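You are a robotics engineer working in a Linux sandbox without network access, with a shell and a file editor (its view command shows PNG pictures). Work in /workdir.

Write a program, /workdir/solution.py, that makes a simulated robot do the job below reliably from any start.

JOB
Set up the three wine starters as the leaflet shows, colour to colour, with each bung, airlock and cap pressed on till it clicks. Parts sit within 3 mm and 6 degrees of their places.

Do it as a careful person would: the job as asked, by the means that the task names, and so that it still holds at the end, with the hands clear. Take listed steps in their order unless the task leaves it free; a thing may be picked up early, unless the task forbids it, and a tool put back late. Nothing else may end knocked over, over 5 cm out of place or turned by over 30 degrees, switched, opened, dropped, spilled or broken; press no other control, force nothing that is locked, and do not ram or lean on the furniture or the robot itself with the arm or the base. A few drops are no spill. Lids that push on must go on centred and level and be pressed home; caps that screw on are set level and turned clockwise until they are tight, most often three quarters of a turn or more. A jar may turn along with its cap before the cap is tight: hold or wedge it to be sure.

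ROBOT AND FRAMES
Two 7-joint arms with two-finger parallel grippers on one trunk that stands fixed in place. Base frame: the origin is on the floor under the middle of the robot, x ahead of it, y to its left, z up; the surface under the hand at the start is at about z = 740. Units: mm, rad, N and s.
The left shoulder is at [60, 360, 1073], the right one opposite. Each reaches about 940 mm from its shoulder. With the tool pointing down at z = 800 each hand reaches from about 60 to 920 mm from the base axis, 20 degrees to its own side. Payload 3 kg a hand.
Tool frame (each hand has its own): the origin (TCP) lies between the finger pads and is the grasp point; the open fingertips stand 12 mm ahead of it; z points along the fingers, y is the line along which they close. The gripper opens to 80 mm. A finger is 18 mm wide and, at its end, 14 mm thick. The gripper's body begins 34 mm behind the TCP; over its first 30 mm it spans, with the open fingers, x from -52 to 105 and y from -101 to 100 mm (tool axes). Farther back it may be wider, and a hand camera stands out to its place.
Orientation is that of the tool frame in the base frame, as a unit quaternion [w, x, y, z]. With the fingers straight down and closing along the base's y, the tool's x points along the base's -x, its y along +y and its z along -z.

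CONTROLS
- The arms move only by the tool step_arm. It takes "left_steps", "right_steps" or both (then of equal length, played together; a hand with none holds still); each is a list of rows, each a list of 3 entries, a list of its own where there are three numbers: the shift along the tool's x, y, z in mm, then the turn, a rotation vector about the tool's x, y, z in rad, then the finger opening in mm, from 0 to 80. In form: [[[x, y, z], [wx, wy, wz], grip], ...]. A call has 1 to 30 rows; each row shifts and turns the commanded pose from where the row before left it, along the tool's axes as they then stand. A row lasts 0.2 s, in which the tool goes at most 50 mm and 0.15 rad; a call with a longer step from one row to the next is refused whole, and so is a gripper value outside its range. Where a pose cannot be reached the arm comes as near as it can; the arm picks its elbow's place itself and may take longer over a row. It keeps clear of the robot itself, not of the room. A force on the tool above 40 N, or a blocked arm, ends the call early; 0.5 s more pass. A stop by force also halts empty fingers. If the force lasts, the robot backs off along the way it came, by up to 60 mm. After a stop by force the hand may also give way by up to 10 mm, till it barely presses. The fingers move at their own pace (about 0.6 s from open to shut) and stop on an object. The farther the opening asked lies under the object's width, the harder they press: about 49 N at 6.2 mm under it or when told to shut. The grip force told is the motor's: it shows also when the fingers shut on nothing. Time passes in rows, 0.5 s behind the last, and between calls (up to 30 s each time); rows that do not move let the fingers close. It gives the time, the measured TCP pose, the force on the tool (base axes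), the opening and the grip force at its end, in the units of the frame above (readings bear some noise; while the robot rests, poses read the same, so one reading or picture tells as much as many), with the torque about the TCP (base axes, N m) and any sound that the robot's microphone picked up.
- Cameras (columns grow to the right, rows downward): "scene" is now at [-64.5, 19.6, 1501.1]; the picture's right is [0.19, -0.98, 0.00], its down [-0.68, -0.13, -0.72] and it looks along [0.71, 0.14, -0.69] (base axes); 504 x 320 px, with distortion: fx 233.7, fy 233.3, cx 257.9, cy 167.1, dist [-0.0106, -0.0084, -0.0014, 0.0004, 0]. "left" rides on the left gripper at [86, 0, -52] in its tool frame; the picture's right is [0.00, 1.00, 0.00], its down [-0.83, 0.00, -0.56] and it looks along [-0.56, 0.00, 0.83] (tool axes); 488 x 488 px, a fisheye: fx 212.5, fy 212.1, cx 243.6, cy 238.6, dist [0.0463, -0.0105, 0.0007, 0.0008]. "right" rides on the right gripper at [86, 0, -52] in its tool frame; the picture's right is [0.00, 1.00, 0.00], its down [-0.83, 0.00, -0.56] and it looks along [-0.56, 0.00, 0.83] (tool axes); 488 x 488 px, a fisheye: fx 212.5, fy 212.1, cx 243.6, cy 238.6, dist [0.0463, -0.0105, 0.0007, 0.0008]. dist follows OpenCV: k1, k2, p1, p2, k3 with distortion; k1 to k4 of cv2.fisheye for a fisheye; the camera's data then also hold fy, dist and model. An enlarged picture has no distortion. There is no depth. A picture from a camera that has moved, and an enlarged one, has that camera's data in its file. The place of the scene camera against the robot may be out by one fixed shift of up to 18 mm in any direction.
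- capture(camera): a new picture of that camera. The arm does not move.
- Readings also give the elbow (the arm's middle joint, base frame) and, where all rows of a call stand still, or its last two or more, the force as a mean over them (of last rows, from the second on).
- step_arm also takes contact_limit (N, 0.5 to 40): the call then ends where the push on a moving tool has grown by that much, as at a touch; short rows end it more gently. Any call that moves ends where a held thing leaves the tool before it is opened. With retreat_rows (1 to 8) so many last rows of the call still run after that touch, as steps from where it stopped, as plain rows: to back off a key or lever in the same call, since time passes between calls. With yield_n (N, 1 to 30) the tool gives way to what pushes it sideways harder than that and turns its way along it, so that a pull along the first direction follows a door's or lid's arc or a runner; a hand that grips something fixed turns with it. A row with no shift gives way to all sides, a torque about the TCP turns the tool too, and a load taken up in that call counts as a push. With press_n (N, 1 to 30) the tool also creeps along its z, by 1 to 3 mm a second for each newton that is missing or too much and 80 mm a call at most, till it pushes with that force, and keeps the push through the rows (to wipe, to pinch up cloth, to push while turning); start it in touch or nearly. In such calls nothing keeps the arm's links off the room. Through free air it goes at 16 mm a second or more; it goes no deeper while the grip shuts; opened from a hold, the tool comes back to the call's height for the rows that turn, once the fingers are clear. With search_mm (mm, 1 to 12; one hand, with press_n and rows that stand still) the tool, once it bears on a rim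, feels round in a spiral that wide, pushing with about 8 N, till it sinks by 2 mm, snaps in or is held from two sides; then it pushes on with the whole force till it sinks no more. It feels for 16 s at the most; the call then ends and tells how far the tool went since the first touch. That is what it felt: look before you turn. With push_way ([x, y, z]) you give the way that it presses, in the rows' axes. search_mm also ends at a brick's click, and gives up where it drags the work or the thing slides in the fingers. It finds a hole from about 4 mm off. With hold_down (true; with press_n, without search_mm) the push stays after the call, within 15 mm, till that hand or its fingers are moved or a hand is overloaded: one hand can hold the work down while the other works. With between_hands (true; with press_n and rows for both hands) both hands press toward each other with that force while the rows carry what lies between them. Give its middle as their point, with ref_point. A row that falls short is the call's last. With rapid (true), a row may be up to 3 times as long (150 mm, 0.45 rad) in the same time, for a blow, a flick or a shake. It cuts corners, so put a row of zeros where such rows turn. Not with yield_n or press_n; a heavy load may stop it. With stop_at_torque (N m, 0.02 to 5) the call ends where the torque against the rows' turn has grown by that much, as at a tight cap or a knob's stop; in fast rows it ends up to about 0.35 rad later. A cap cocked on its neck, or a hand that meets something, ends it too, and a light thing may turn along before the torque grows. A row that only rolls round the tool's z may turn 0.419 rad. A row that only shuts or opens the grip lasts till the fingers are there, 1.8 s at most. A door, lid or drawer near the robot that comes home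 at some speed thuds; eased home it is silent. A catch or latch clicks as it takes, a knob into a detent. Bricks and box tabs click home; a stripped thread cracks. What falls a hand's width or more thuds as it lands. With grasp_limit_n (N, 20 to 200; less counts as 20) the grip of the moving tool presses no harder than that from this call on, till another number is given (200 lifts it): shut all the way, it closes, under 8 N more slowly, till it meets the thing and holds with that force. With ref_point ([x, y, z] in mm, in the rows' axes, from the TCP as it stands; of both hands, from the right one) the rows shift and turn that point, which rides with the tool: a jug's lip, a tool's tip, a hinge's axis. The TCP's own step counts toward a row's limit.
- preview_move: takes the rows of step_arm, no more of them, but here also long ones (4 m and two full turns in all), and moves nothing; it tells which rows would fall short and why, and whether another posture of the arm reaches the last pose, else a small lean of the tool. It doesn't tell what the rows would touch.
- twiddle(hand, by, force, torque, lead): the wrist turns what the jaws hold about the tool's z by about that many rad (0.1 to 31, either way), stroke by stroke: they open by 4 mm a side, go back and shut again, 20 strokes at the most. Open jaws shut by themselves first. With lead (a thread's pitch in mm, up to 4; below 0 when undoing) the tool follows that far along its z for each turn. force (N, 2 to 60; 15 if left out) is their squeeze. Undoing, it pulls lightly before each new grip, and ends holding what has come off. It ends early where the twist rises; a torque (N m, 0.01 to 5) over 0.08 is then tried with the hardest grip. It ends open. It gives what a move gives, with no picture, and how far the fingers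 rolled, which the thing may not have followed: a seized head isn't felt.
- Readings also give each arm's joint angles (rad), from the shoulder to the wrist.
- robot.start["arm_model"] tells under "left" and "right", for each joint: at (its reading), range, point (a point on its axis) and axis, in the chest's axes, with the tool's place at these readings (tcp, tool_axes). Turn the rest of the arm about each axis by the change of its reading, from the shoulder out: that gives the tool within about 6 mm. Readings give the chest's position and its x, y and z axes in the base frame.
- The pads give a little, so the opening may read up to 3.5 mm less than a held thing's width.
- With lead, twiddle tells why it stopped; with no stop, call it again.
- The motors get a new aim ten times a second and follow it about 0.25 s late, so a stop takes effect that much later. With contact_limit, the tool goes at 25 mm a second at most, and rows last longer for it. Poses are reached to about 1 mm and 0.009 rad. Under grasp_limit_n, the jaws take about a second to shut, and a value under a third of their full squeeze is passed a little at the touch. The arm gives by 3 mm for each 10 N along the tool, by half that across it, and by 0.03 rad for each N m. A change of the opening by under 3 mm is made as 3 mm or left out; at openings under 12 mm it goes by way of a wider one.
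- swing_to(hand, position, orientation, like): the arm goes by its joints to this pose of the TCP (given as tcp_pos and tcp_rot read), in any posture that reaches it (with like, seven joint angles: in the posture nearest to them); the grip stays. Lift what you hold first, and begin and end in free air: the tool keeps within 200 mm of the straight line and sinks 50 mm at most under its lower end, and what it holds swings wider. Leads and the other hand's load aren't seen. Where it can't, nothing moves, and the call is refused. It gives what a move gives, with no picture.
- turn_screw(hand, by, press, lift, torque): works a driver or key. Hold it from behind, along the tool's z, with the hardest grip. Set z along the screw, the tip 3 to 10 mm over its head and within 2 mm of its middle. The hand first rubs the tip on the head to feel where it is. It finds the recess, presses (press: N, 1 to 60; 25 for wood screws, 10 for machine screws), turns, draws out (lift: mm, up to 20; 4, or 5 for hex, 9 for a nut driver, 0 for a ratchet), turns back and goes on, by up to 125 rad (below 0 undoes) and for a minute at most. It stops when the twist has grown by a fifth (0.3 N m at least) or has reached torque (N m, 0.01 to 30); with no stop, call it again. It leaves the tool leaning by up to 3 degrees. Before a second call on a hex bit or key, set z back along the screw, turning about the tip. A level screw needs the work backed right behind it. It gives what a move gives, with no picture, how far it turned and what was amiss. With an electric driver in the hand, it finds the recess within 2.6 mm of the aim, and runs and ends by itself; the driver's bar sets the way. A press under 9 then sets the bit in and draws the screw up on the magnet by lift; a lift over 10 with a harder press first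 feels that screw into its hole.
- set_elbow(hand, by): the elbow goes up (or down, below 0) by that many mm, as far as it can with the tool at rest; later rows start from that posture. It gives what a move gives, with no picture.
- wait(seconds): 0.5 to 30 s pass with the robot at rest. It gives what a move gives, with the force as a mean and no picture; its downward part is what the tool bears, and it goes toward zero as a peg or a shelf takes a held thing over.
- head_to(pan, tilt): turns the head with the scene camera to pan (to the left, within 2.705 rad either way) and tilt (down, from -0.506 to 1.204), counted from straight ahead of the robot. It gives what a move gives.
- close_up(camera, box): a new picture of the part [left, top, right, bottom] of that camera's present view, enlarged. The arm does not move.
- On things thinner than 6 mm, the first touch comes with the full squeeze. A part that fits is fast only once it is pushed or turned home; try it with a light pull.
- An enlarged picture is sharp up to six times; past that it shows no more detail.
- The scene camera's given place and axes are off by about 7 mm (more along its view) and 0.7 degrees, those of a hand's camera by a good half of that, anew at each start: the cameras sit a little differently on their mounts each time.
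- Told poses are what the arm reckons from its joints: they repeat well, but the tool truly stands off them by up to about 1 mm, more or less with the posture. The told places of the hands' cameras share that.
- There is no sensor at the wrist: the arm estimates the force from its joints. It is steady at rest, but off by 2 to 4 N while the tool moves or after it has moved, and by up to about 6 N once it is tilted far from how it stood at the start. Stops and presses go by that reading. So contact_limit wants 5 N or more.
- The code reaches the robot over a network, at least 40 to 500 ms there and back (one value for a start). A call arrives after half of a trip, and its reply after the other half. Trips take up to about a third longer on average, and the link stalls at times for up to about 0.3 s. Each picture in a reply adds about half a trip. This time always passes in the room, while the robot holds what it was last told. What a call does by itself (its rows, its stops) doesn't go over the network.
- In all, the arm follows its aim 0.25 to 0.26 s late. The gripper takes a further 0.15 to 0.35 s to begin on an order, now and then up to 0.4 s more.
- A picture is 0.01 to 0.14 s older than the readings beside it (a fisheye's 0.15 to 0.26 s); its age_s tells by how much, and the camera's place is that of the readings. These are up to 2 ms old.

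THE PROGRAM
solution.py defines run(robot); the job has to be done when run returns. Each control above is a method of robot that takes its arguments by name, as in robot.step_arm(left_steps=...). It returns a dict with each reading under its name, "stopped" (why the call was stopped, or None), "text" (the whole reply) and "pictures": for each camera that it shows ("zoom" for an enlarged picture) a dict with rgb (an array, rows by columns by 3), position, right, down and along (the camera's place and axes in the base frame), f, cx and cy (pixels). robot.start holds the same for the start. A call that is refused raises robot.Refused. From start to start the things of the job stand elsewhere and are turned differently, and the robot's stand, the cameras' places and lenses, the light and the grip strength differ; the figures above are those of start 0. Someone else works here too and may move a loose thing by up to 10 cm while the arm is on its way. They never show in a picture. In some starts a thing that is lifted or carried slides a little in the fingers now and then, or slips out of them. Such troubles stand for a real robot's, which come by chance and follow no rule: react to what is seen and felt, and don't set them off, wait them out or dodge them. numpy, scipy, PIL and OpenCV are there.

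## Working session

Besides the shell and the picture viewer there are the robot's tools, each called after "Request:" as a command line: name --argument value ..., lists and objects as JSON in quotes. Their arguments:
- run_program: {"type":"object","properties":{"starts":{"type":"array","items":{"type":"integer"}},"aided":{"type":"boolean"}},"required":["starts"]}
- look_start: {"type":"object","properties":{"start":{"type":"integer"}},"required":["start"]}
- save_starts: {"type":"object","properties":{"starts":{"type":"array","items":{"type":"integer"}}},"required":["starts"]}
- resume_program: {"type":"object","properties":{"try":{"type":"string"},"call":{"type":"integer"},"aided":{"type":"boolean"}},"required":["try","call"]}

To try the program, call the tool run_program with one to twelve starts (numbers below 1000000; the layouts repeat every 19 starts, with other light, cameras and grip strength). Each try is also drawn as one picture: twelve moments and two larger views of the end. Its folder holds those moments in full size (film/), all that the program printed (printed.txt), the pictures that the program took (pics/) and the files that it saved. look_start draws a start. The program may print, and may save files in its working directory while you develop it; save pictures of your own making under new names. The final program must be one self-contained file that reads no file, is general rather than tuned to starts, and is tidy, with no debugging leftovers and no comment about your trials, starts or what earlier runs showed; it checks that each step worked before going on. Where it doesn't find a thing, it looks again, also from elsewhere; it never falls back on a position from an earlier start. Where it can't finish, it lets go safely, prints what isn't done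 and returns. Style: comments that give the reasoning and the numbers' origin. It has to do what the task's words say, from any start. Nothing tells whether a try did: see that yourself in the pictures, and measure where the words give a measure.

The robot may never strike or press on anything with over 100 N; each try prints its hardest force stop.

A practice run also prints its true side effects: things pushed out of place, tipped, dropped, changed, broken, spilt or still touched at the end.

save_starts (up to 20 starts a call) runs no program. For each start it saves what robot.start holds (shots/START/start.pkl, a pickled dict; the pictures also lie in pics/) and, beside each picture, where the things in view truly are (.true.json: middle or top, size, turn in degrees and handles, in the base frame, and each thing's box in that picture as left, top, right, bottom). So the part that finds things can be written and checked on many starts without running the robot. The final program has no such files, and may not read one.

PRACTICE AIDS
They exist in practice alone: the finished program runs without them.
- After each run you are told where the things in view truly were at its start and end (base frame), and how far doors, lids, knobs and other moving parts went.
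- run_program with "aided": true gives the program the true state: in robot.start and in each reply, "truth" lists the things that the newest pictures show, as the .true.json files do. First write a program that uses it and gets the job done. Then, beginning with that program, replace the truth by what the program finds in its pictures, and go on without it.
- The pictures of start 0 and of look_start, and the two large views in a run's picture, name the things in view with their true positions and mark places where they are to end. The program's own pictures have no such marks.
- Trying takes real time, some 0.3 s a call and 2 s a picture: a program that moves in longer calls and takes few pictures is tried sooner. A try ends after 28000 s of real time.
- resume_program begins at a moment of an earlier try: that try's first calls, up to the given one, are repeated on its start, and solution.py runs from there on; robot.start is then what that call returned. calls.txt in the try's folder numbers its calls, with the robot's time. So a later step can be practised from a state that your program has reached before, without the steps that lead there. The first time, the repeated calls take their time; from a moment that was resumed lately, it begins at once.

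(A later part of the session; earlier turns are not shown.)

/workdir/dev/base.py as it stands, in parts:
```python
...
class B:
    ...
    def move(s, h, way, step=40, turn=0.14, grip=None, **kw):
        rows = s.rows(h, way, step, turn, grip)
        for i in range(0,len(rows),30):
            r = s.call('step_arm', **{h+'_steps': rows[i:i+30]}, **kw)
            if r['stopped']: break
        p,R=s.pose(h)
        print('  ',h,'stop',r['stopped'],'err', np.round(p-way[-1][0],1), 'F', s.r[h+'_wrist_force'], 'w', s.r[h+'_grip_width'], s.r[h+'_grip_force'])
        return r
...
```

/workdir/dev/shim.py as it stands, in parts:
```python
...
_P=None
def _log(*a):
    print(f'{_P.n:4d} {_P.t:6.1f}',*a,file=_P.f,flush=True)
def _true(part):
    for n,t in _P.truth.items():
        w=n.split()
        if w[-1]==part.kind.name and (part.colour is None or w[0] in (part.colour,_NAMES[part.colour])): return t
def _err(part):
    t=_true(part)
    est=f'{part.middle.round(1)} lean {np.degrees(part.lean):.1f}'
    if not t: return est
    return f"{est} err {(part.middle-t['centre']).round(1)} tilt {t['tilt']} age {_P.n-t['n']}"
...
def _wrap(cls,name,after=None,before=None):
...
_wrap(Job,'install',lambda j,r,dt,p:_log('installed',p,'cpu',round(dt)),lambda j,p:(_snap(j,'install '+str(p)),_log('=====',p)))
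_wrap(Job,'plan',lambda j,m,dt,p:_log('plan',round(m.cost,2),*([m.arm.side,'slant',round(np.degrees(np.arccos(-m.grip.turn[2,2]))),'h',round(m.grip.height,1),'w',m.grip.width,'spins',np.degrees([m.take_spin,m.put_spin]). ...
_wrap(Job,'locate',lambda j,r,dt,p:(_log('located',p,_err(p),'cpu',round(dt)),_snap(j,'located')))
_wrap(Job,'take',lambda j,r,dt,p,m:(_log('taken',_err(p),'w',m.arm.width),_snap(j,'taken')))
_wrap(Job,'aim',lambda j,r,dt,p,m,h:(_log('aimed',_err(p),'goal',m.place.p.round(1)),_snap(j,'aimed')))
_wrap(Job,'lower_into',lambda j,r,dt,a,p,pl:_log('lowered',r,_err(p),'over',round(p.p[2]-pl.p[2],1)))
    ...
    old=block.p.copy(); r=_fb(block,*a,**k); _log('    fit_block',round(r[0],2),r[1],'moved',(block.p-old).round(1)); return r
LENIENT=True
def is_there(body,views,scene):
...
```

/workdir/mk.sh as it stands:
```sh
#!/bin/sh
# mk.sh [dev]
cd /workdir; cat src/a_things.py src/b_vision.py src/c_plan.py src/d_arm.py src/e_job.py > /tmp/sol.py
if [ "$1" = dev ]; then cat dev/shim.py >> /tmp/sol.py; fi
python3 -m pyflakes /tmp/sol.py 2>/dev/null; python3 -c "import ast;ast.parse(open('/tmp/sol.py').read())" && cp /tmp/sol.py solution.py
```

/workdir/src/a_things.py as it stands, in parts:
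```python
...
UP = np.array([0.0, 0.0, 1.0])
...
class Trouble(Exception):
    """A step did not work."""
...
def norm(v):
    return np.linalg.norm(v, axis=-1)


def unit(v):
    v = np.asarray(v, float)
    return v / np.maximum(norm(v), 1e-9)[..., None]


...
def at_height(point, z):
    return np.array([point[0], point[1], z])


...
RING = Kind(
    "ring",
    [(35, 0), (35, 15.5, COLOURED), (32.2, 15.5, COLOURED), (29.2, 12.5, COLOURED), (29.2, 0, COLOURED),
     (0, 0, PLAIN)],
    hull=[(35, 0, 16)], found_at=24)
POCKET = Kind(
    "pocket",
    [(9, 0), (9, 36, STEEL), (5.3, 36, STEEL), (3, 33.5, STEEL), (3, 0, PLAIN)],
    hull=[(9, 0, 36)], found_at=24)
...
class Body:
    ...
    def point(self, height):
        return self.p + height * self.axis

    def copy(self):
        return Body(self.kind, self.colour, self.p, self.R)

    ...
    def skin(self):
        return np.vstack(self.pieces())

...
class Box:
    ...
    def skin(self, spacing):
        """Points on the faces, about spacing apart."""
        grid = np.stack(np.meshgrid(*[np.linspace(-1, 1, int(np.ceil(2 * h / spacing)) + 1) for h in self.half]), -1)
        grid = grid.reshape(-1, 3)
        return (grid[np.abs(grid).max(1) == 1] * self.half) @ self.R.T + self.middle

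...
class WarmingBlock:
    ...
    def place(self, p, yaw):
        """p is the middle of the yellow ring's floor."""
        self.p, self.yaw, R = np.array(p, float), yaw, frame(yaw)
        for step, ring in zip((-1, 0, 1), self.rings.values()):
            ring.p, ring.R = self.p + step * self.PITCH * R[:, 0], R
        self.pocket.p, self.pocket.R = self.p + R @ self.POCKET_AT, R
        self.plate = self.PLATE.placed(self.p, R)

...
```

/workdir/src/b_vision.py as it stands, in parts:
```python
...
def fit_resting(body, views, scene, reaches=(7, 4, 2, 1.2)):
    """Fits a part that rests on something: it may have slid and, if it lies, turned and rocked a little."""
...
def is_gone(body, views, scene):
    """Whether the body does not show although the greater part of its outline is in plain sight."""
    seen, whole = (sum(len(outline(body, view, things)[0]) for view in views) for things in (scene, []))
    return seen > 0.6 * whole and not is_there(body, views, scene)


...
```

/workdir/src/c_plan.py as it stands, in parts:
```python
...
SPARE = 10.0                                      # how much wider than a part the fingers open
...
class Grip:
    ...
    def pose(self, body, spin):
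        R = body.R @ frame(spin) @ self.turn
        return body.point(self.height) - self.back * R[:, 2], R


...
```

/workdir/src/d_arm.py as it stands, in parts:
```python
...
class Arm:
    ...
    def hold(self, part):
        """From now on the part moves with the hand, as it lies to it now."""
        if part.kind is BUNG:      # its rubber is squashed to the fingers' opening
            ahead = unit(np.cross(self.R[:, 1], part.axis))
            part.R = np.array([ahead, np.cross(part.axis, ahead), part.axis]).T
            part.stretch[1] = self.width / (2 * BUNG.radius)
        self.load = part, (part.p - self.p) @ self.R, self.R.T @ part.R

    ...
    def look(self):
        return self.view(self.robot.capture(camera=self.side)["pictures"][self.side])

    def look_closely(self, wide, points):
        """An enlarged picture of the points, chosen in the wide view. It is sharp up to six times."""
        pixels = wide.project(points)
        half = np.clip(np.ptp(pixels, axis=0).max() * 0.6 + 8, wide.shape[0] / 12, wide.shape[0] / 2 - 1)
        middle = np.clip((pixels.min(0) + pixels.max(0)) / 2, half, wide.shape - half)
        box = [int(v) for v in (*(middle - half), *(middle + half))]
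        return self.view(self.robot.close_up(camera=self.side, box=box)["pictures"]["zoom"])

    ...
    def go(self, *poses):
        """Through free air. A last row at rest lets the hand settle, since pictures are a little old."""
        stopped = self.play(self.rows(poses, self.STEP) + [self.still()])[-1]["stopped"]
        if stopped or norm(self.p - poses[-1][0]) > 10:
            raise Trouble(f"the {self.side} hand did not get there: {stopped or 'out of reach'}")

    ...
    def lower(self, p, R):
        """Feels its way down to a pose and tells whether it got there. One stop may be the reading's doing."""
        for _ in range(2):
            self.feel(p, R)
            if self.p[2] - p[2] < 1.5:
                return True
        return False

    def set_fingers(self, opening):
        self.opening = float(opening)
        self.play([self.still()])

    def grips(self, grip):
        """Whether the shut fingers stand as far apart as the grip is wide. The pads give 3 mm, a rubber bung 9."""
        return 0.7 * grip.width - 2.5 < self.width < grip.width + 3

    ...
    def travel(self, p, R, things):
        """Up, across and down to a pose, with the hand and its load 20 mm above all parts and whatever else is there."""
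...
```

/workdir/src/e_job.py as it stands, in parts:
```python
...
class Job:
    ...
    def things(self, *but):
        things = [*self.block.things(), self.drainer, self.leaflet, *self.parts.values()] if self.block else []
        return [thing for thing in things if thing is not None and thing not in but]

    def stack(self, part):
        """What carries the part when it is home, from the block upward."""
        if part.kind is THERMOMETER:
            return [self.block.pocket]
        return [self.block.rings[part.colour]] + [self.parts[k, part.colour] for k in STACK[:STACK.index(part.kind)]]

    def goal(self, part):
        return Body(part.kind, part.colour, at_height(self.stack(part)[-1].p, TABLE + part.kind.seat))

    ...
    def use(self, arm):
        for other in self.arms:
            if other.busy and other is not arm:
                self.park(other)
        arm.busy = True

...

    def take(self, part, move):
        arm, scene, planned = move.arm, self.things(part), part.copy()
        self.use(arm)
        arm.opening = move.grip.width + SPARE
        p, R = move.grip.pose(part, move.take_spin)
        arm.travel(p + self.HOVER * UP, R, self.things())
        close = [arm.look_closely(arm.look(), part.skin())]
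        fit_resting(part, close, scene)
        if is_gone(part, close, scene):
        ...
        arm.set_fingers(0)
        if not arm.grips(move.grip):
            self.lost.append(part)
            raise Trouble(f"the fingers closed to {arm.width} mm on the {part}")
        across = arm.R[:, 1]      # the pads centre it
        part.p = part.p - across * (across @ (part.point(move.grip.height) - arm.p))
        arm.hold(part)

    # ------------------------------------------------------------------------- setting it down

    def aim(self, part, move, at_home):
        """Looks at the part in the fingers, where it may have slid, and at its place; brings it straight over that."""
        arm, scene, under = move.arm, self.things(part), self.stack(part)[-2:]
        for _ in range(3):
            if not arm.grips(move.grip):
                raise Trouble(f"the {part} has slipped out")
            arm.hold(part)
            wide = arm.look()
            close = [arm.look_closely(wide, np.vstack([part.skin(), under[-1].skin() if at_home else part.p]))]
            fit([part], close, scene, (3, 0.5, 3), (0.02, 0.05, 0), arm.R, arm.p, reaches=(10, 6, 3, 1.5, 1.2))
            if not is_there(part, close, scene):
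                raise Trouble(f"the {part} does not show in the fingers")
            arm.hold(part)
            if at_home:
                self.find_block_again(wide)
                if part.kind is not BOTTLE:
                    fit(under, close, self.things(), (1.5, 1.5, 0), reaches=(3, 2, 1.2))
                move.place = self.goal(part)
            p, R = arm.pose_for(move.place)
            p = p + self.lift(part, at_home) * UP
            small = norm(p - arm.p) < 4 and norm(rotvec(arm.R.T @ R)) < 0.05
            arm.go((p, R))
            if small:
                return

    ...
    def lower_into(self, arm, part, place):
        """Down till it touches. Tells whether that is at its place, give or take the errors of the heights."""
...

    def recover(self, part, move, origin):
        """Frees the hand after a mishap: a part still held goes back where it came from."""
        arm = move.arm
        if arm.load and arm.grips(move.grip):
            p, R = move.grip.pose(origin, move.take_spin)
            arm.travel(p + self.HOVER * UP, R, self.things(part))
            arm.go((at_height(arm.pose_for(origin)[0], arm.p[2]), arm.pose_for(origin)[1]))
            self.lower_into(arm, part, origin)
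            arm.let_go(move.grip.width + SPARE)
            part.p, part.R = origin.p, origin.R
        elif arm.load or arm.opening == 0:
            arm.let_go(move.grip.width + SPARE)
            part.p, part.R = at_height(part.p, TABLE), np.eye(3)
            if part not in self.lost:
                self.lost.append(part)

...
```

View /tmp/m.png

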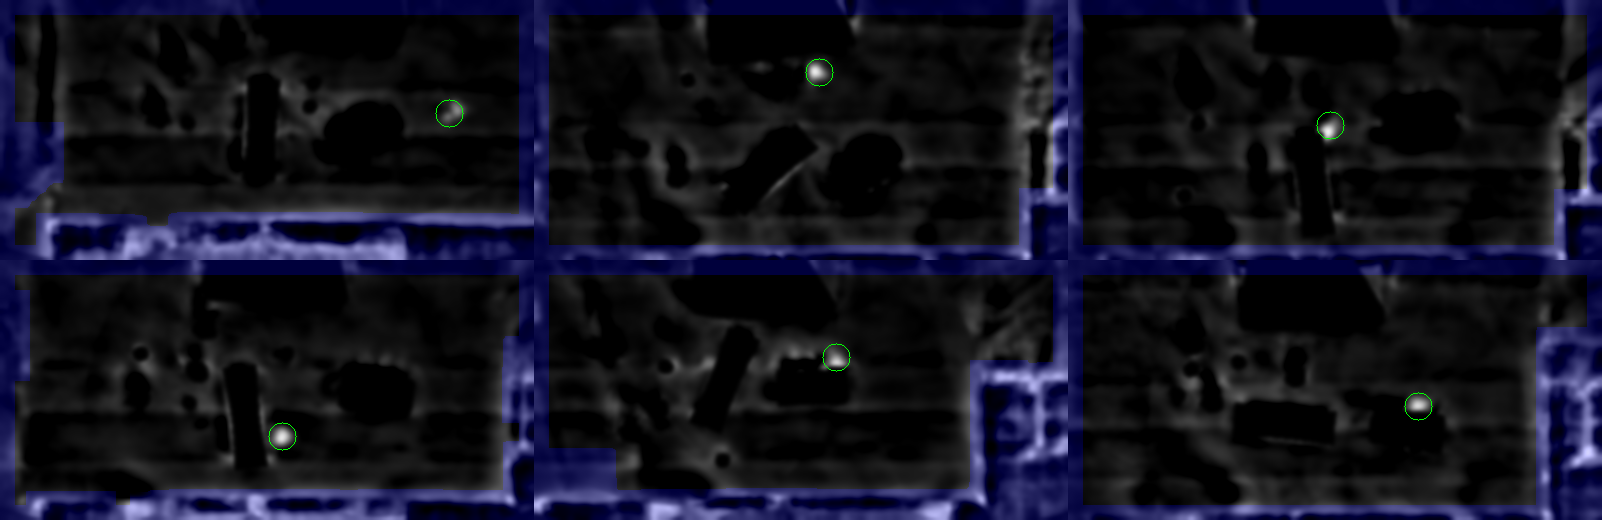

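```bash
cd /workdir && python3 - <<'E'
s=open('src/e_job.py').read()
a=s.index("    def take(self"); b=s.index("    # ------------------------------------------------------------------------- setting it down")
s=s[:a]+'''    def confirm(self, arm, part, within):
        """Measures a resting part anew; it has to lie within so many mm of where it was believed to be."""
        scene, before, close = self.things(part), part.copy(), [arm.look_closely(arm.look(), part.skin())]
        fit_resting(part, close, scene)
        if is_gone(part, close, scene) or norm(part.middle - before.middle) > within:
            self.lost.append(part)
            raise Trouble(f"the {part} is not where it was")

    def take(self, part, move):
        """Looks at the part from above it and again between the open fingers, as someone may move it till then."""
        arm = move.arm
        self.use(arm)
        arm.opening = move.grip.width + SPARE
        p, R = move.grip.pose(part, move.take_spin)
        arm.travel(p + self.HOVER * UP, R, self.things())
        self.confirm(arm, part, within=8)
        p, R = move.grip.pose(part, move.take_spin)
        arm.go((at_height(p, arm.p[2]), R))
        if not arm.lower(p, R):
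            self.lost.append(part)
            raise Trouble(f"the fingers met something on their way to the {part}")
        self.confirm(arm, part, within=4)
        arm.set_fingers(0)
        if not arm.grips(move.grip):
            raise Trouble(f"the fingers closed to {arm.width} mm on the {part}")
        across = arm.R[:, 1]      # the pads centre it
        part.p = part.p - across * (across @ (part.point(move.grip.height) - arm.p))
        arm.hold(part)

'''+s[b:]
s=s.replace('''        for _ in range(3):
            self.aim(part, move, at_home)
            arm.clicked = False
            if self.lower_into(arm, part, move.place):
''','''        for offset in (0, 1.5, -1.5, 3, -3):      # along the camera's sight, which it judges least well
            self.aim(part, move, at_home, offset)
            arm.clicked = False
            if self.lower_into(arm, part, move.place):
''')
s=s.replace("def aim(self, part, move, at_home):","def aim(self, part, move, at_home, offset):")
s=s.replace('''                move.place = self.goal(part)
''','''                move.place = self.goal(part)
                move.place.p += offset * unit(at_height(part.middle - wide.eye, 0))
''')
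a=s.index("        if at_home:\n            close = [arm.look_closely(arm.look(), part.skin())]"); b=s.index("    def recover")
s=s[:a]+'''        if at_home:
            self.confirm(arm, part, within=5)
            self.home.append(part)
        else:
            self.lost.append(part)      # it may roll a little as it is let go

'''+s[b:]
open('src/e_job.py','w').write(s)

s=open('dev/shim.py').read()
s=s.replace("_wrap(Job,'take',lambda j,r,dt,p,m:(","""def _inhand(a,p):
    t=_true(p); return (np.array(t['centre'])-a.p)@a.R if t else np.zeros(3)
def _rel(j,p,m,h):
    a=m.arm; t=_true(p); u=j.stack(p)[-1]; tu=_true(u) if u.kind not in(RING,POCKET) else None
    out=f" slid(tool) {(_inhand(a,p)-_P.h0).round(1)}"
    if h and t and tu:
        ah=unit(at_height(-a.R[:,0],0)); e=(p.middle-t['centre'])-(u.middle-tu['centre']); out+=f' REL ahead {e@ah:.1f} across {e@a.R[:,1]:.1f}'
    return out
_wrap(Job,'take',lambda j,r,dt,p,m:(_P.__dict__.update(h0=_inhand(m.arm,p)),""")
s=s.replace("lambda j,r,dt,p,m,h:(_log('aimed',_err(p),'goal',m.place.p.round(1))","lambda j,r,dt,p,m,h,*o:(_log('aimed',_err(p),_rel(j,p,m,h))")
s=s.replace("LENIENT=True","LENIENT=False")
s=s.replace("'slant',round(np.degrees(np.arccos(-m.grip.turn[2,2])))","'slant',round(np.degrees(np.arctan2(-m.grip.turn[0,2],-m.grip.turn[2,2])))")
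open('dev/shim.py','w').write(s)
E
./mk.sh dev
```

```text
(no output)
```

Request:
run_program --starts '[1,2,3,4,8,16]' --aided true

```text
start 1: the program ran to its end; ended at 730 s after 448 calls; force stops 0; side effects: none; picture: runs/019_start1/film.png
truly, at the start (base frame, mm): bottle warming block middle [506.0, 65.0, 770.0], turned 7.0 degrees; damson starter bottle middle [774.0, 186.0, 800.0], turned -7.0 degrees; elderflower starter bottle middle [565.0, 384.0, 800.0], turned 59.0 degrees; bilberry starter bottle middle [645.0, 210.0, 800.0], turned 110.0 degrees; dial thermometer middle [449.0, -49.0, 764.0], turned -89.0 degrees; red bung middle [547.0, -352.0, 779.0], turned -96.0 degrees; red airlock middle [608.0, -306.0, 799.0], turned -96.0 degrees; red airlock cap middle [551.0, 234.0, 748.0], turned 96.0 degrees; yellow bung middle [558.0, -249.0, 779.0], turned -96.0 degrees; yellow airlock middle [603.0, -358.0, 799.0], turned -96.0 degrees; yellow airlock cap middle [697.0, -59.0, 748.0], turned -71.0 degrees; blue bung middle [553.0, -301.0, 779.0], turned -96.0 degrees; blue airlock middle [614.0, -255.0, 799.0], turned -96.0 degrees; blue airlock cap middle [697.0, 379.0, 748.0], turned -59.0 degrees; draining block middle [578.0, -329.0, 760.0], turned -96.0 degrees
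truly, at the end (base frame, mm): bottle warming block middle [506.0, 65.0, 770.0], turned 7.0 degrees; damson starter bottle middle [401.0, 52.0, 824.0], turned 133.0 degrees; elderflower starter bottle middle [486.0, 62.0, 824.0], turned -132.0 degrees; bilberry starter bottle middle [571.0, 73.0, 824.0], turned 109.0 degrees; dial thermometer middle [449.0, -49.0, 764.0], turned -89.0 degrees; red bung middle [401.0, 52.0, 884.0], turned 76.0 degrees; red airlock middle [401.0, 52.0, 916.0], turned 15.0 degrees; red airlock cap middle [401.0, 52.0, 952.0], turned 96.0 degrees; yellow bung middle [486.0, 62.0, 884.0], turned -16.0 degrees; yellow airlock middle [486.0, 62.0, 916.0], turned 15.0 degrees; yellow airlock cap middle [486.0, 62.0, 952.0], turned -71.0 degrees; blue bung middle [571.0, 73.0, 884.0], turned -55.0 degrees; blue airlock middle [571.0, 73.0, 916.0], turned -97.0 degrees; blue airlock cap middle [697.0, 379.0, 748.0], turned -59.0 degrees; draining block middle [577.0, -331.0, 760.0], turned -95.0 degrees
Trying again: the red cap is not where it was.
Trying again: the blue cap is not where it was.
Trying again: the blue cap is not where it was.
Trying again: the blue cap is not where it was.
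Trying again: the blue cap is not where it was.
Trying again: the blue cap is not where it was.
Trying again: the blue cap is not where it was.
Trying again: the blue cap is not where it was.
Trying again: the blue cap is not where it was.
Stopped: the blue cap could not be put in place.
Not done: blue cap, thermometer

start 2: the program ran to its end; ended at 893 s after 462 calls; force stops 0; side effects: none; picture: runs/019_start2/film.png
truly, at the start (base frame, mm): bottle warming block middle [425.0, 94.0, 770.0], turned 96.0 degrees; damson starter bottle middle [638.0, 320.0, 800.0], turned 70.0 degrees; elderflower starter bottle middle [429.0, 497.0, 800.0], turned -65.0 degrees; bilberry starter bottle middle [352.0, 357.0, 800.0], turned 128.0 degrees; dial thermometer middle [370.0, -146.0, 758.0], turned -51.0 degrees; red bung middle [620.0, -173.0, 779.0], turned -85.0 degrees; red airlock middle [671.0, -116.0, 799.0], turned -85.0 degrees; red airlock cap middle [587.0, 86.0, 748.0], turned 143.0 degrees; yellow bung middle [610.0, -69.0, 779.0], turned -85.0 degrees; yellow airlock middle [675.0, -168.0, 799.0], turned -85.0 degrees; yellow airlock cap middle [805.0, 363.0, 748.0], turned -20.0 degrees; blue bung middle [615.0, -121.0, 779.0], turned -85.0 degrees; blue airlock middle [666.0, -64.0, 799.0], turned -85.0 degrees; blue airlock cap middle [551.0, 174.0, 748.0], turned 96.0 degrees; draining block middle [645.0, -144.0, 760.0], turned -85.0 degrees
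truly, at the end (base frame, mm): bottle warming block middle [425.0, 94.0, 770.0], turned 96.0 degrees; damson starter bottle middle [436.0, -10.0, 824.0], turned 71.0 degrees; elderflower starter bottle middle [427.0, 76.0, 824.0], turned -56.0 degrees; bilberry starter bottle middle [418.0, 159.0, 824.0], turned 128.0 degrees; dial thermometer middle [370.0, -146.0, 758.0], turned -51.0 degrees; red bung middle [436.0, -10.0, 884.0], turned -105.0 degrees; red airlock middle [436.0, -10.0, 916.0], turned -135.0 degrees; red airlock cap middle [436.0, -10.0, 952.0], turned 143.0 degrees; yellow bung middle [427.0, 76.0, 884.0], turned 134.0 degrees; yellow airlock middle [427.0, 76.0, 916.0], turned -74.0 degrees; yellow airlock cap middle [427.0, 76.0, 952.0], turned 40.0 degrees; blue bung middle [418.0, 159.0, 884.0], turned 96.0 degrees; blue airlock middle [418.0, 159.0, 916.0], turned -34.0 degrees; blue airlock cap middle [551.0, 174.0, 748.0], turned 96.0 degrees
Trying again: the fingers met something on their way to the red cap.
Trying again: the fingers met something on their way to the red cap.
Trying again: the fingers met something on their way to the red cap.
Trying again: the fingers met something on their way to the red cap.
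Trying again: the fingers met something on their way to the red cap.
Trying again: the blue cap is not where it was.
Trying again: the blue cap is not where it was.
Trying again: the blue cap is not where it was.
Trying again: the blue cap is not where it was.
Trying again: the blue cap is not where it was.
Trying again: the blue cap is not where it was.
Trying again: the blue cap is not where it was.
Trying again: the blue cap is not where it was.
Stopped: the blue cap could not be put in place.
Not done: blue cap, thermometer

start 3: the program ran to its end; ended at 867 s after 435 calls; force stops 0; side effects: none; picture: runs/019_start3/film.png
truly, at the start (base frame, mm): bottle warming block middle [469.0, 92.0, 770.0], turned 133.0 degrees; damson starter bottle middle [707.0, 68.0, 800.0], turned 84.0 degrees; elderflower starter bottle middle [554.0, 588.0, 800.0], turned 0.0 degrees; bilberry starter bottle middle [448.0, 369.0, 800.0], turned -150.0 degrees; dial thermometer middle [759.0, -57.0, 758.0], turned 160.0 degrees; red bung middle [450.0, -224.0, 779.0], turned -56.0 degrees; red airlock middle [468.0, -150.0, 799.0], turned -56.0 degrees; red airlock cap middle [535.0, 476.0, 748.0], turned -67.0 degrees; yellow bung middle [392.0, -138.0, 779.0], turned -56.0 degrees; yellow airlock middle [497.0, -193.0, 799.0], turned -56.0 degrees; yellow airlock cap middle [663.0, 277.0, 748.0], turned 129.0 degrees; blue bung middle [421.0, -181.0, 779.0], turned -56.0 degrees; blue airlock middle [439.0, -107.0, 799.0], turned -56.0 degrees; blue airlock cap middle [738.0, 339.0, 748.0], turned -76.0 degrees; draining block middle [459.0, -187.0, 760.0], turned -56.0 degrees
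truly, at the end (base frame, mm): bottle warming block middle [469.0, 92.0, 770.0], turned 133.0 degrees; damson starter bottle middle [539.0, 16.0, 824.0], turned 84.0 degrees; elderflower starter bottle middle [482.0, 77.0, 824.0], turned 1.0 degrees; bilberry starter bottle middle [424.0, 139.0, 824.0], turned 150.0 degrees; dial thermometer middle [759.0, -57.0, 758.0], turned 160.0 degrees; red bung middle [539.0, 16.0, 884.0], turned -106.0 degrees; red airlock middle [539.0, 16.0, 916.0], turned 172.0 degrees; red airlock cap middle [539.0, 16.0, 952.0], turned -69.0 degrees; yellow bung middle [482.0, 77.0, 884.0], turned -15.0 degrees; yellow airlock middle [482.0, 77.0, 916.0], turned -55.0 degrees; yellow airlock cap middle [482.0, 77.0, 952.0], turned 131.0 degrees; blue bung middle [424.0, 139.0, 884.0], turned 95.0 degrees; blue airlock middle [424.0, 139.0, 916.0], turned 65.0 degrees; blue airlock cap middle [698.0, 249.0, 748.0], turned -78.0 degrees
Trying again: the red cap is not where it was.
Trying again: the yellow cap is not where it was.
Trying again: the blue cap is not where it was.
Trying again: the blue cap is not where it was.
Trying again: the blue cap is not where it was.
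Trying again: the blue cap is not where it was.
Trying again: the blue cap is not where it was.
Trying again: the blue cap is not where it was.
Trying again: the blue cap is not where it was.
Trying again: the blue cap is not where it was.
Stopped: the blue cap could not be put in place.
Not done: blue cap, thermometer

start 4: the program ran to its end; ended at 69 s after 30 calls; force stops 0; side effects: none; picture: runs/019_start4/film.png
truly, at the start (base frame, mm): bottle warming block middle [523.0, 246.0, 770.0], turned 89.0 degrees; damson starter bottle middle [690.0, 176.0, 800.0], turned -28.0 degrees; elderflower starter bottle middle [571.0, 642.0, 800.0], turned 127.0 degrees; bilberry starter bottle middle [498.0, 514.0, 800.0], turned -66.0 degrees; dial thermometer middle [683.0, 50.0, 758.0], turned -61.0 degrees; red bung middle [476.0, -162.0, 779.0], turned -95.0 degrees; red airlock middle [536.0, -115.0, 799.0], turned -95.0 degrees; red airlock cap middle [711.0, 584.0, 748.0], turned 43.0 degrees; yellow bung middle [485.0, -59.0, 779.0], turned -95.0 degrees; yellow airlock middle [532.0, -167.0, 799.0], turned -95.0 degrees; yellow airlock cap middle [637.0, 429.0, 748.0], turned 39.0 degrees; blue bung middle [481.0, -110.0, 779.0], turned -95.0 degrees; blue airlock middle [541.0, -63.0, 799.0], turned -95.0 degrees; blue airlock cap middle [370.0, 497.0, 748.0], turned -160.0 degrees; draining block middle [506.0, -139.0, 760.0], turned -95.0 degrees
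truly, at the end (base frame, mm): bottle warming block middle [523.0, 246.0, 770.0], turned 89.0 degrees; damson starter bottle middle [690.0, 176.0, 800.0], turned -28.0 degrees; elderflower starter bottle middle [571.0, 642.0, 800.0], turned 127.0 degrees; bilberry starter bottle middle [498.0, 514.0, 800.0], turned -66.0 degrees; dial thermometer middle [683.0, 50.0, 758.0], turned -61.0 degrees; red bung middle [476.0, -162.0, 779.0], turned -95.0 degrees; red airlock middle [536.0, -115.0, 799.0], turned -95.0 degrees; red airlock cap middle [711.0, 584.0, 748.0], turned 43.0 degrees; yellow bung middle [485.0, -59.0, 779.0], turned -95.0 degrees; yellow airlock middle [532.0, -167.0, 799.0], turned -95.0 degrees; yellow airlock cap middle [637.0, 429.0, 748.0], turned 39.0 degrees; blue bung middle [481.0, -110.0, 779.0], turned -95.0 degrees; blue airlock middle [541.0, -63.0, 799.0], turned -95.0 degrees; blue airlock cap middle [370.0, 497.0, 748.0], turned -160.0 degrees
Stopped: no grip reaches the red bottle.
Not done: red bung, yellow bung, blue bung, red cap, yellow cap, blue cap, red bottle, yellow bottle, blue bottle, red airlock, yellow airlock, blue airlock, thermometer

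start 8: the program ran to its end; ended at 727 s after 453 calls; force stops 0; side effects: none; picture: runs/019_start8/film.png
truly, at the start (base frame, mm): bottle warming block middle [619.0, 228.0, 770.0], turned 157.0 degrees; damson starter bottle middle [531.0, 430.0, 800.0], turned -3.0 degrees; elderflower starter bottle middle [706.0, 582.0, 800.0], turned -73.0 degrees; bilberry starter bottle middle [463.0, 510.0, 800.0], turned 177.0 degrees; dial thermometer middle [685.0, -108.0, 751.0], turned 164.0 degrees; red bung middle [572.0, -60.0, 779.0], turned -87.0 degrees; red airlock middle [625.0, -5.0, 799.0], turned -87.0 degrees; red airlock cap middle [377.0, 233.0, 748.0], turned 122.0 degrees; yellow bung middle [567.0, 44.0, 779.0], turned -87.0 degrees; yellow airlock middle [628.0, -57.0, 799.0], turned -87.0 degrees; yellow airlock cap middle [782.0, 402.0, 748.0], turned -163.0 degrees; blue bung middle [569.0, -8.0, 779.0], turned -87.0 degrees; blue airlock middle [623.0, 47.0, 799.0], turned -87.0 degrees; blue airlock cap middle [659.0, 405.0, 748.0], turned -83.0 degrees; draining block middle [599.0, -33.0, 760.0], turned -87.0 degrees
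truly, at the end (base frame, mm): bottle warming block middle [619.0, 228.0, 770.0], turned 157.0 degrees; damson starter bottle middle [715.0, 187.0, 824.0], turned -4.0 degrees; elderflower starter bottle middle [635.0, 221.0, 824.0], turned -74.0 degrees; bilberry starter bottle middle [558.0, 253.0, 824.0], turned 158.0 degrees; dial thermometer middle [685.0, -108.0, 751.0], turned 164.0 degrees; red bung middle [715.0, 187.0, 884.0], turned -107.0 degrees; red airlock middle [715.0, 187.0, 916.0], turned -139.0 degrees; red airlock cap middle [715.0, 187.0, 952.0], turned -178.0 degrees; yellow bung middle [635.0, 221.0, 884.0], turned -16.0 degrees; yellow airlock middle [635.0, 221.0, 916.0], turned -126.0 degrees; yellow airlock cap middle [635.0, 221.0, 952.0], turned 106.0 degrees; blue bung middle [558.0, 253.0, 884.0], turned -37.0 degrees; blue airlock middle [558.0, 253.0, 916.0], turned -86.0 degrees; blue airlock cap middle [659.0, 405.0, 748.0], turned -83.0 degrees
Trying again: the left hand did not get there: stopped in row 4 (left hand): the held thing left the tool; the commanded pose is now the measured one.
Trying again: the blue cap is not where it was.
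Trying again: the blue cap is not where it was.
Trying again: the blue cap is not where it was.
Trying again: the blue cap is not where it was.
Trying again: the blue cap is not where it was.
Trying again: the blue cap is not where it was.
Trying again: the blue cap is not where it was.
Trying again: the blue cap is not where it was.
Stopped: the blue cap could not be put in place.
Not done: blue cap, thermometer

start 16: the program ran to its end; ended at 364 s after 152 calls; force stops 0; side effects: none; picture: runs/019_start16/film.png
truly, at the start (base frame, mm): bottle warming block middle [588.0, 17.0, 770.0], turned -3.0 degrees; damson starter bottle middle [825.0, 98.0, 800.0], turned 8.0 degrees; elderflower starter bottle middle [779.0, 269.0, 800.0], turned -104.0 degrees; bilberry starter bottle middle [627.0, 326.0, 800.0], turned -22.0 degrees; dial thermometer middle [636.0, -550.0, 758.0], turned 46.0 degrees; red bung middle [552.0, -327.0, 779.0], turned -61.0 degrees; red airlock middle [577.0, -254.0, 799.0], turned -61.0 degrees; red airlock cap middle [610.0, 238.0, 748.0], turned 167.0 degrees; yellow bung middle [503.0, -236.0, 779.0], turned -61.0 degrees; yellow airlock middle [602.0, -300.0, 799.0], turned -61.0 degrees; yellow airlock cap middle [729.0, -141.0, 748.0], turned -15.0 degrees; blue bung middle [527.0, -281.0, 779.0], turned -61.0 degrees; blue airlock middle [552.0, -209.0, 799.0], turned -61.0 degrees; blue airlock cap middle [659.0, -130.0, 748.0], turned 31.0 degrees; draining block middle [565.0, -291.0, 760.0], turned -61.0 degrees
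truly, at the end (base frame, mm): bottle warming block middle [588.0, 17.0, 770.0], turned -3.0 degrees; damson starter bottle middle [484.0, 23.0, 824.0], turned -121.0 degrees; elderflower starter bottle middle [792.0, 351.0, 767.0], turned 163.0 degrees; bilberry starter bottle middle [627.0, 326.0, 800.0], turned -22.0 degrees; dial thermometer middle [636.0, -550.0, 758.0], turned 46.0 degrees; red bung middle [552.0, -327.0, 779.0], turned -61.0 degrees; red airlock middle [577.0, -254.0, 799.0], turned -61.0 degrees; red airlock cap middle [610.0, 238.0, 748.0], turned 167.0 degrees; yellow bung middle [503.0, -236.0, 779.0], turned -61.0 degrees; yellow airlock middle [602.0, -300.0, 799.0], turned -61.0 degrees; yellow airlock cap middle [729.0, -141.0, 748.0], turned -15.0 degrees; blue bung middle [527.0, -281.0, 779.0], turned -61.0 degrees; blue airlock middle [552.0, -209.0, 799.0], turned -61.0 degrees; blue airlock cap middle [659.0, -130.0, 748.0], turned 31.0 degrees; draining block middle [565.0, -291.0, 760.0], turned -61.0 degrees
Trying again: the left hand did not get there: stopped in row 4 (left hand): the held thing left the tool; the commanded pose is now the measured one.
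Stopped: the yellow bottle was not found again.
Not done: red bung, yellow bung, blue bung, red cap, yellow cap, blue cap, yellow bottle, blue bottle, red airlock, yellow airlock, blue airlock, thermometer
```

```bash
cd /workdir; grep -h WRONG runs/019*/log.txt | awk '{print $4,$5,$6,$7}' | sort | uniq -c | sort -k3,3 -k2,2 | awk '{printf "%s; ",$0}' | tr -s ' '; echo; for s in 8 16; do grep -B5 -A2 -m1 "held thing left" runs/019_start$s/log.txt | cut -c1-150; done; grep -A12 '===== red cap' runs/019_start2/log.txt | cut -c1-150 | head -9; python3 - <<'E'
import re,glob
for f in sorted(glob.glob('/workdir/runs/019*/log.txt')):
    part=None; out=[]
    for l in open(f):
        if '=====' in l: part=l.split('=====')[1].strip()
        m=re.search(r'tilt (\d+) age \d+\s+slid\(tool\) \[(.*?)\](?: REL ahead (\S+) across (\S+))?',l)
        if m:
            s=[float(x) for x in m.group(2).split()]
            out.append(f"{part[0]}{part.split()[-1][:2]}:"+(f"{m.group(3)},{m.group(4)}" if m.group(3) else '')+(f" SLID{s} t{m.group(1)}" if max(map(abs,s))>2 or int(m.group(1))>2 else ''))
    print(f[-16:-8],' '.join(out))
E
```

```text
 1 blue bung 0.51 True; 1 blue bung 0.55 True; 1 blue bung 0.57 True; 1 blue bung 0.59 True; 1 red bung 0.6 True; 1 red bung 0.63 True; 2 red bung 0.61 True; 4 red bung 0.62 True; 1 yellow bung 0.57 True; 1 yellow bung 0.58 True; 2 yellow bung 0.6 True; 1 blue cap 0.25 False; 2 blue cap 0.16 False; 2 blue cap 0.19 False; 2 blue cap 0.23 False; 2 blue cap 0.24 False; 3 blue cap 0.2 False; 3 blue cap 0.22 False; 4 blue cap 0.17 False; 6 blue cap 0.18 False; 6 blue cap 0.21 False; 1 red cap 0.23 False; 1 red cap 0.25 False; 1 yellow cap 0.25 False; 
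  78  131.1     fit blue bottle [  0.53 120.  ] moved [0.  1.5 0. ] 0.0
  78  131.1     is_there blue bottle 0.35 True 
  82  135.7     fit blue bottle [  0.55 119.  ] moved [ 0.2 -0.6  0. ] 0.0
  82  135.7     is_there blue bottle 0.45 True 
  83  137.8 taken [463.1 511.8 800. ] lean 0.0 err [ 1.1  0.8 -0. ] tilt 0 age 0 w 32.8
  84  139.2    [step_arm lim=None] stop=the held thing left the  heard=None F=[-0.1, 0.9, 1.1] z=970.8 w=0.0
  84  139.2 put TROUBLE the left hand did not get there: stopped in row 4 (left hand): the held thing left the tool; the commanded pose is now the mea
  84  139.2     {'left_tcp_pos': [463.5, 512.2, 970.8], 'left_tcp_rot': [-0.042, -0.175, 0.984, -0.007], 'left_joint angles': [0.141, -0.18, -0.503, 2
  57  133.8     fit yellow bottle [  0.56 120.  ] moved [0.5 0.2 0. ] 0.0
  57  133.8     is_there yellow bottle 0.44 True 
  61  140.5     fit yellow bottle [  0.59 122.  ] moved [-0.2 -0.   0. ] 0.0
  61  140.5     is_there yellow bottle 0.46 True 
  62  144.4 taken [779.4 269.2 800. ] lean 0.0 err [ 0.4 -0.8 -0. ] tilt 0 age 0 w 31.9
  63  146.2    [step_arm lim=None] stop=the held thing left the  heard=None F=[0.4, -2.4, 1.3] z=969.0 w=0.0
  63  146.2 put TROUBLE the left hand did not get there: stopped in row 4 (left hand): the held thing left the tool; the commanded pose is now the mea
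  63  146.2     {'left_tcp_pos': [780.0, 269.9, 969.0], 'left_tcp_rot': [0.002, -0.003, 1.0, 0.0], 'left_joint angles': [0.035, 0.653, 0.12, 1.388, -0
 245  453.0 ===== red cap
 245  453.0 plan 0.0 right slant 0 h 14.0 w 37 spins [0. 0.] to [437. -11. 944.] 0.0 cpu 0.6
 249  460.2     fit red cap [ 1. 97.] moved [-0.4 -0.   0. ] 0.0
 249  460.2     is_there red cap 0.58 True 
 251  464.7    [step_arm lim=6.0] stop=the arm was blocked (for heard=None F=[-1.2, 0.4, 0.2] z=796.9 w=46.9
 252  466.5    [step_arm lim=6.0] stop=the arm was blocked (for heard=None F=[-0.6, 1.1, -1.1] z=798.5 w=46.9
 252  466.5 take TROUBLE the fingers met something on their way to the red cap
 260  479.9     fit red cap [  1. 196.] moved [ 0.2 -0.2  0. ] 0.0
 260  479.9     fit red cap [  0.87 193.  ] moved [-0.8 -0.9  0. ] 0.0
9_start1 rbo: ybo: bbo: rbu:-4.7,1.4 rbu:-4.7,1.0 rbu:-5.5,1.5 rbu:-5.4,1.8 rbu:-4.8,1.5 ybu:-3.6,0.6 bbu:-2.3,0.5 rai:1.1,0.9 yai:0.3,1.4 bai:2.3,-0.7 rca:-2.2,0.8 yca:0.9,0.1
_start16 rbo:
9_start2 rbo: ybo: bbo: rbu:-3.3,-1.1 rbu:-3.2,-1.1 rbu:-3.4,-1.9 ybu:-0.9,-0.3 bbu:-2.9,0.5 bbu:-2.2,0.3 bbu:-3.8,-0.0 rai:1.3,-0.2 yai:2.5,-0.4 bai:2.3,0.0 rca:1.1,0.4 yca:-0.2,0.5
9_start3 rbo: ybo: bbo: rbu:-2.6,-2.4 ybu:-3.8,-3.0 ybu:-3.4,-2.4 ybu:-4.5,-1.8 bbu:-1.7,-0.7 rai:2.7,0.1 yai:2.0,0.6 bai:1.2,0.4 rca:0.3,-2.3 rca:-1.0,-2.3 yca:0.4,-1.7
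9_start4 
9_start8 rbo: ybo: bbo: rbu:-1.1,0.5 ybu:-1.3,1.2 SLID[-1.9, 1.6, 3.4] t3 ybu:-0.7,-0.0 SLID[-2.1, 1.8, 3.6] t3 ybu:-1.9,0.2 SLID[-2.1, 1.4, 3.3] t3 bbu:-1.5,0.5 bbu:-1.6,0.7 SLID[-1.1, 1.0, -0.2] t3 bbu:-1.8,0.7 SLID[-1.7, 0.9, -0.1] t3 rai:0.8,-0.4 yai:0.9,-0.3 bai:0.1,-0.6 rca:0.9,1.5 yca:0.4,0.1
```

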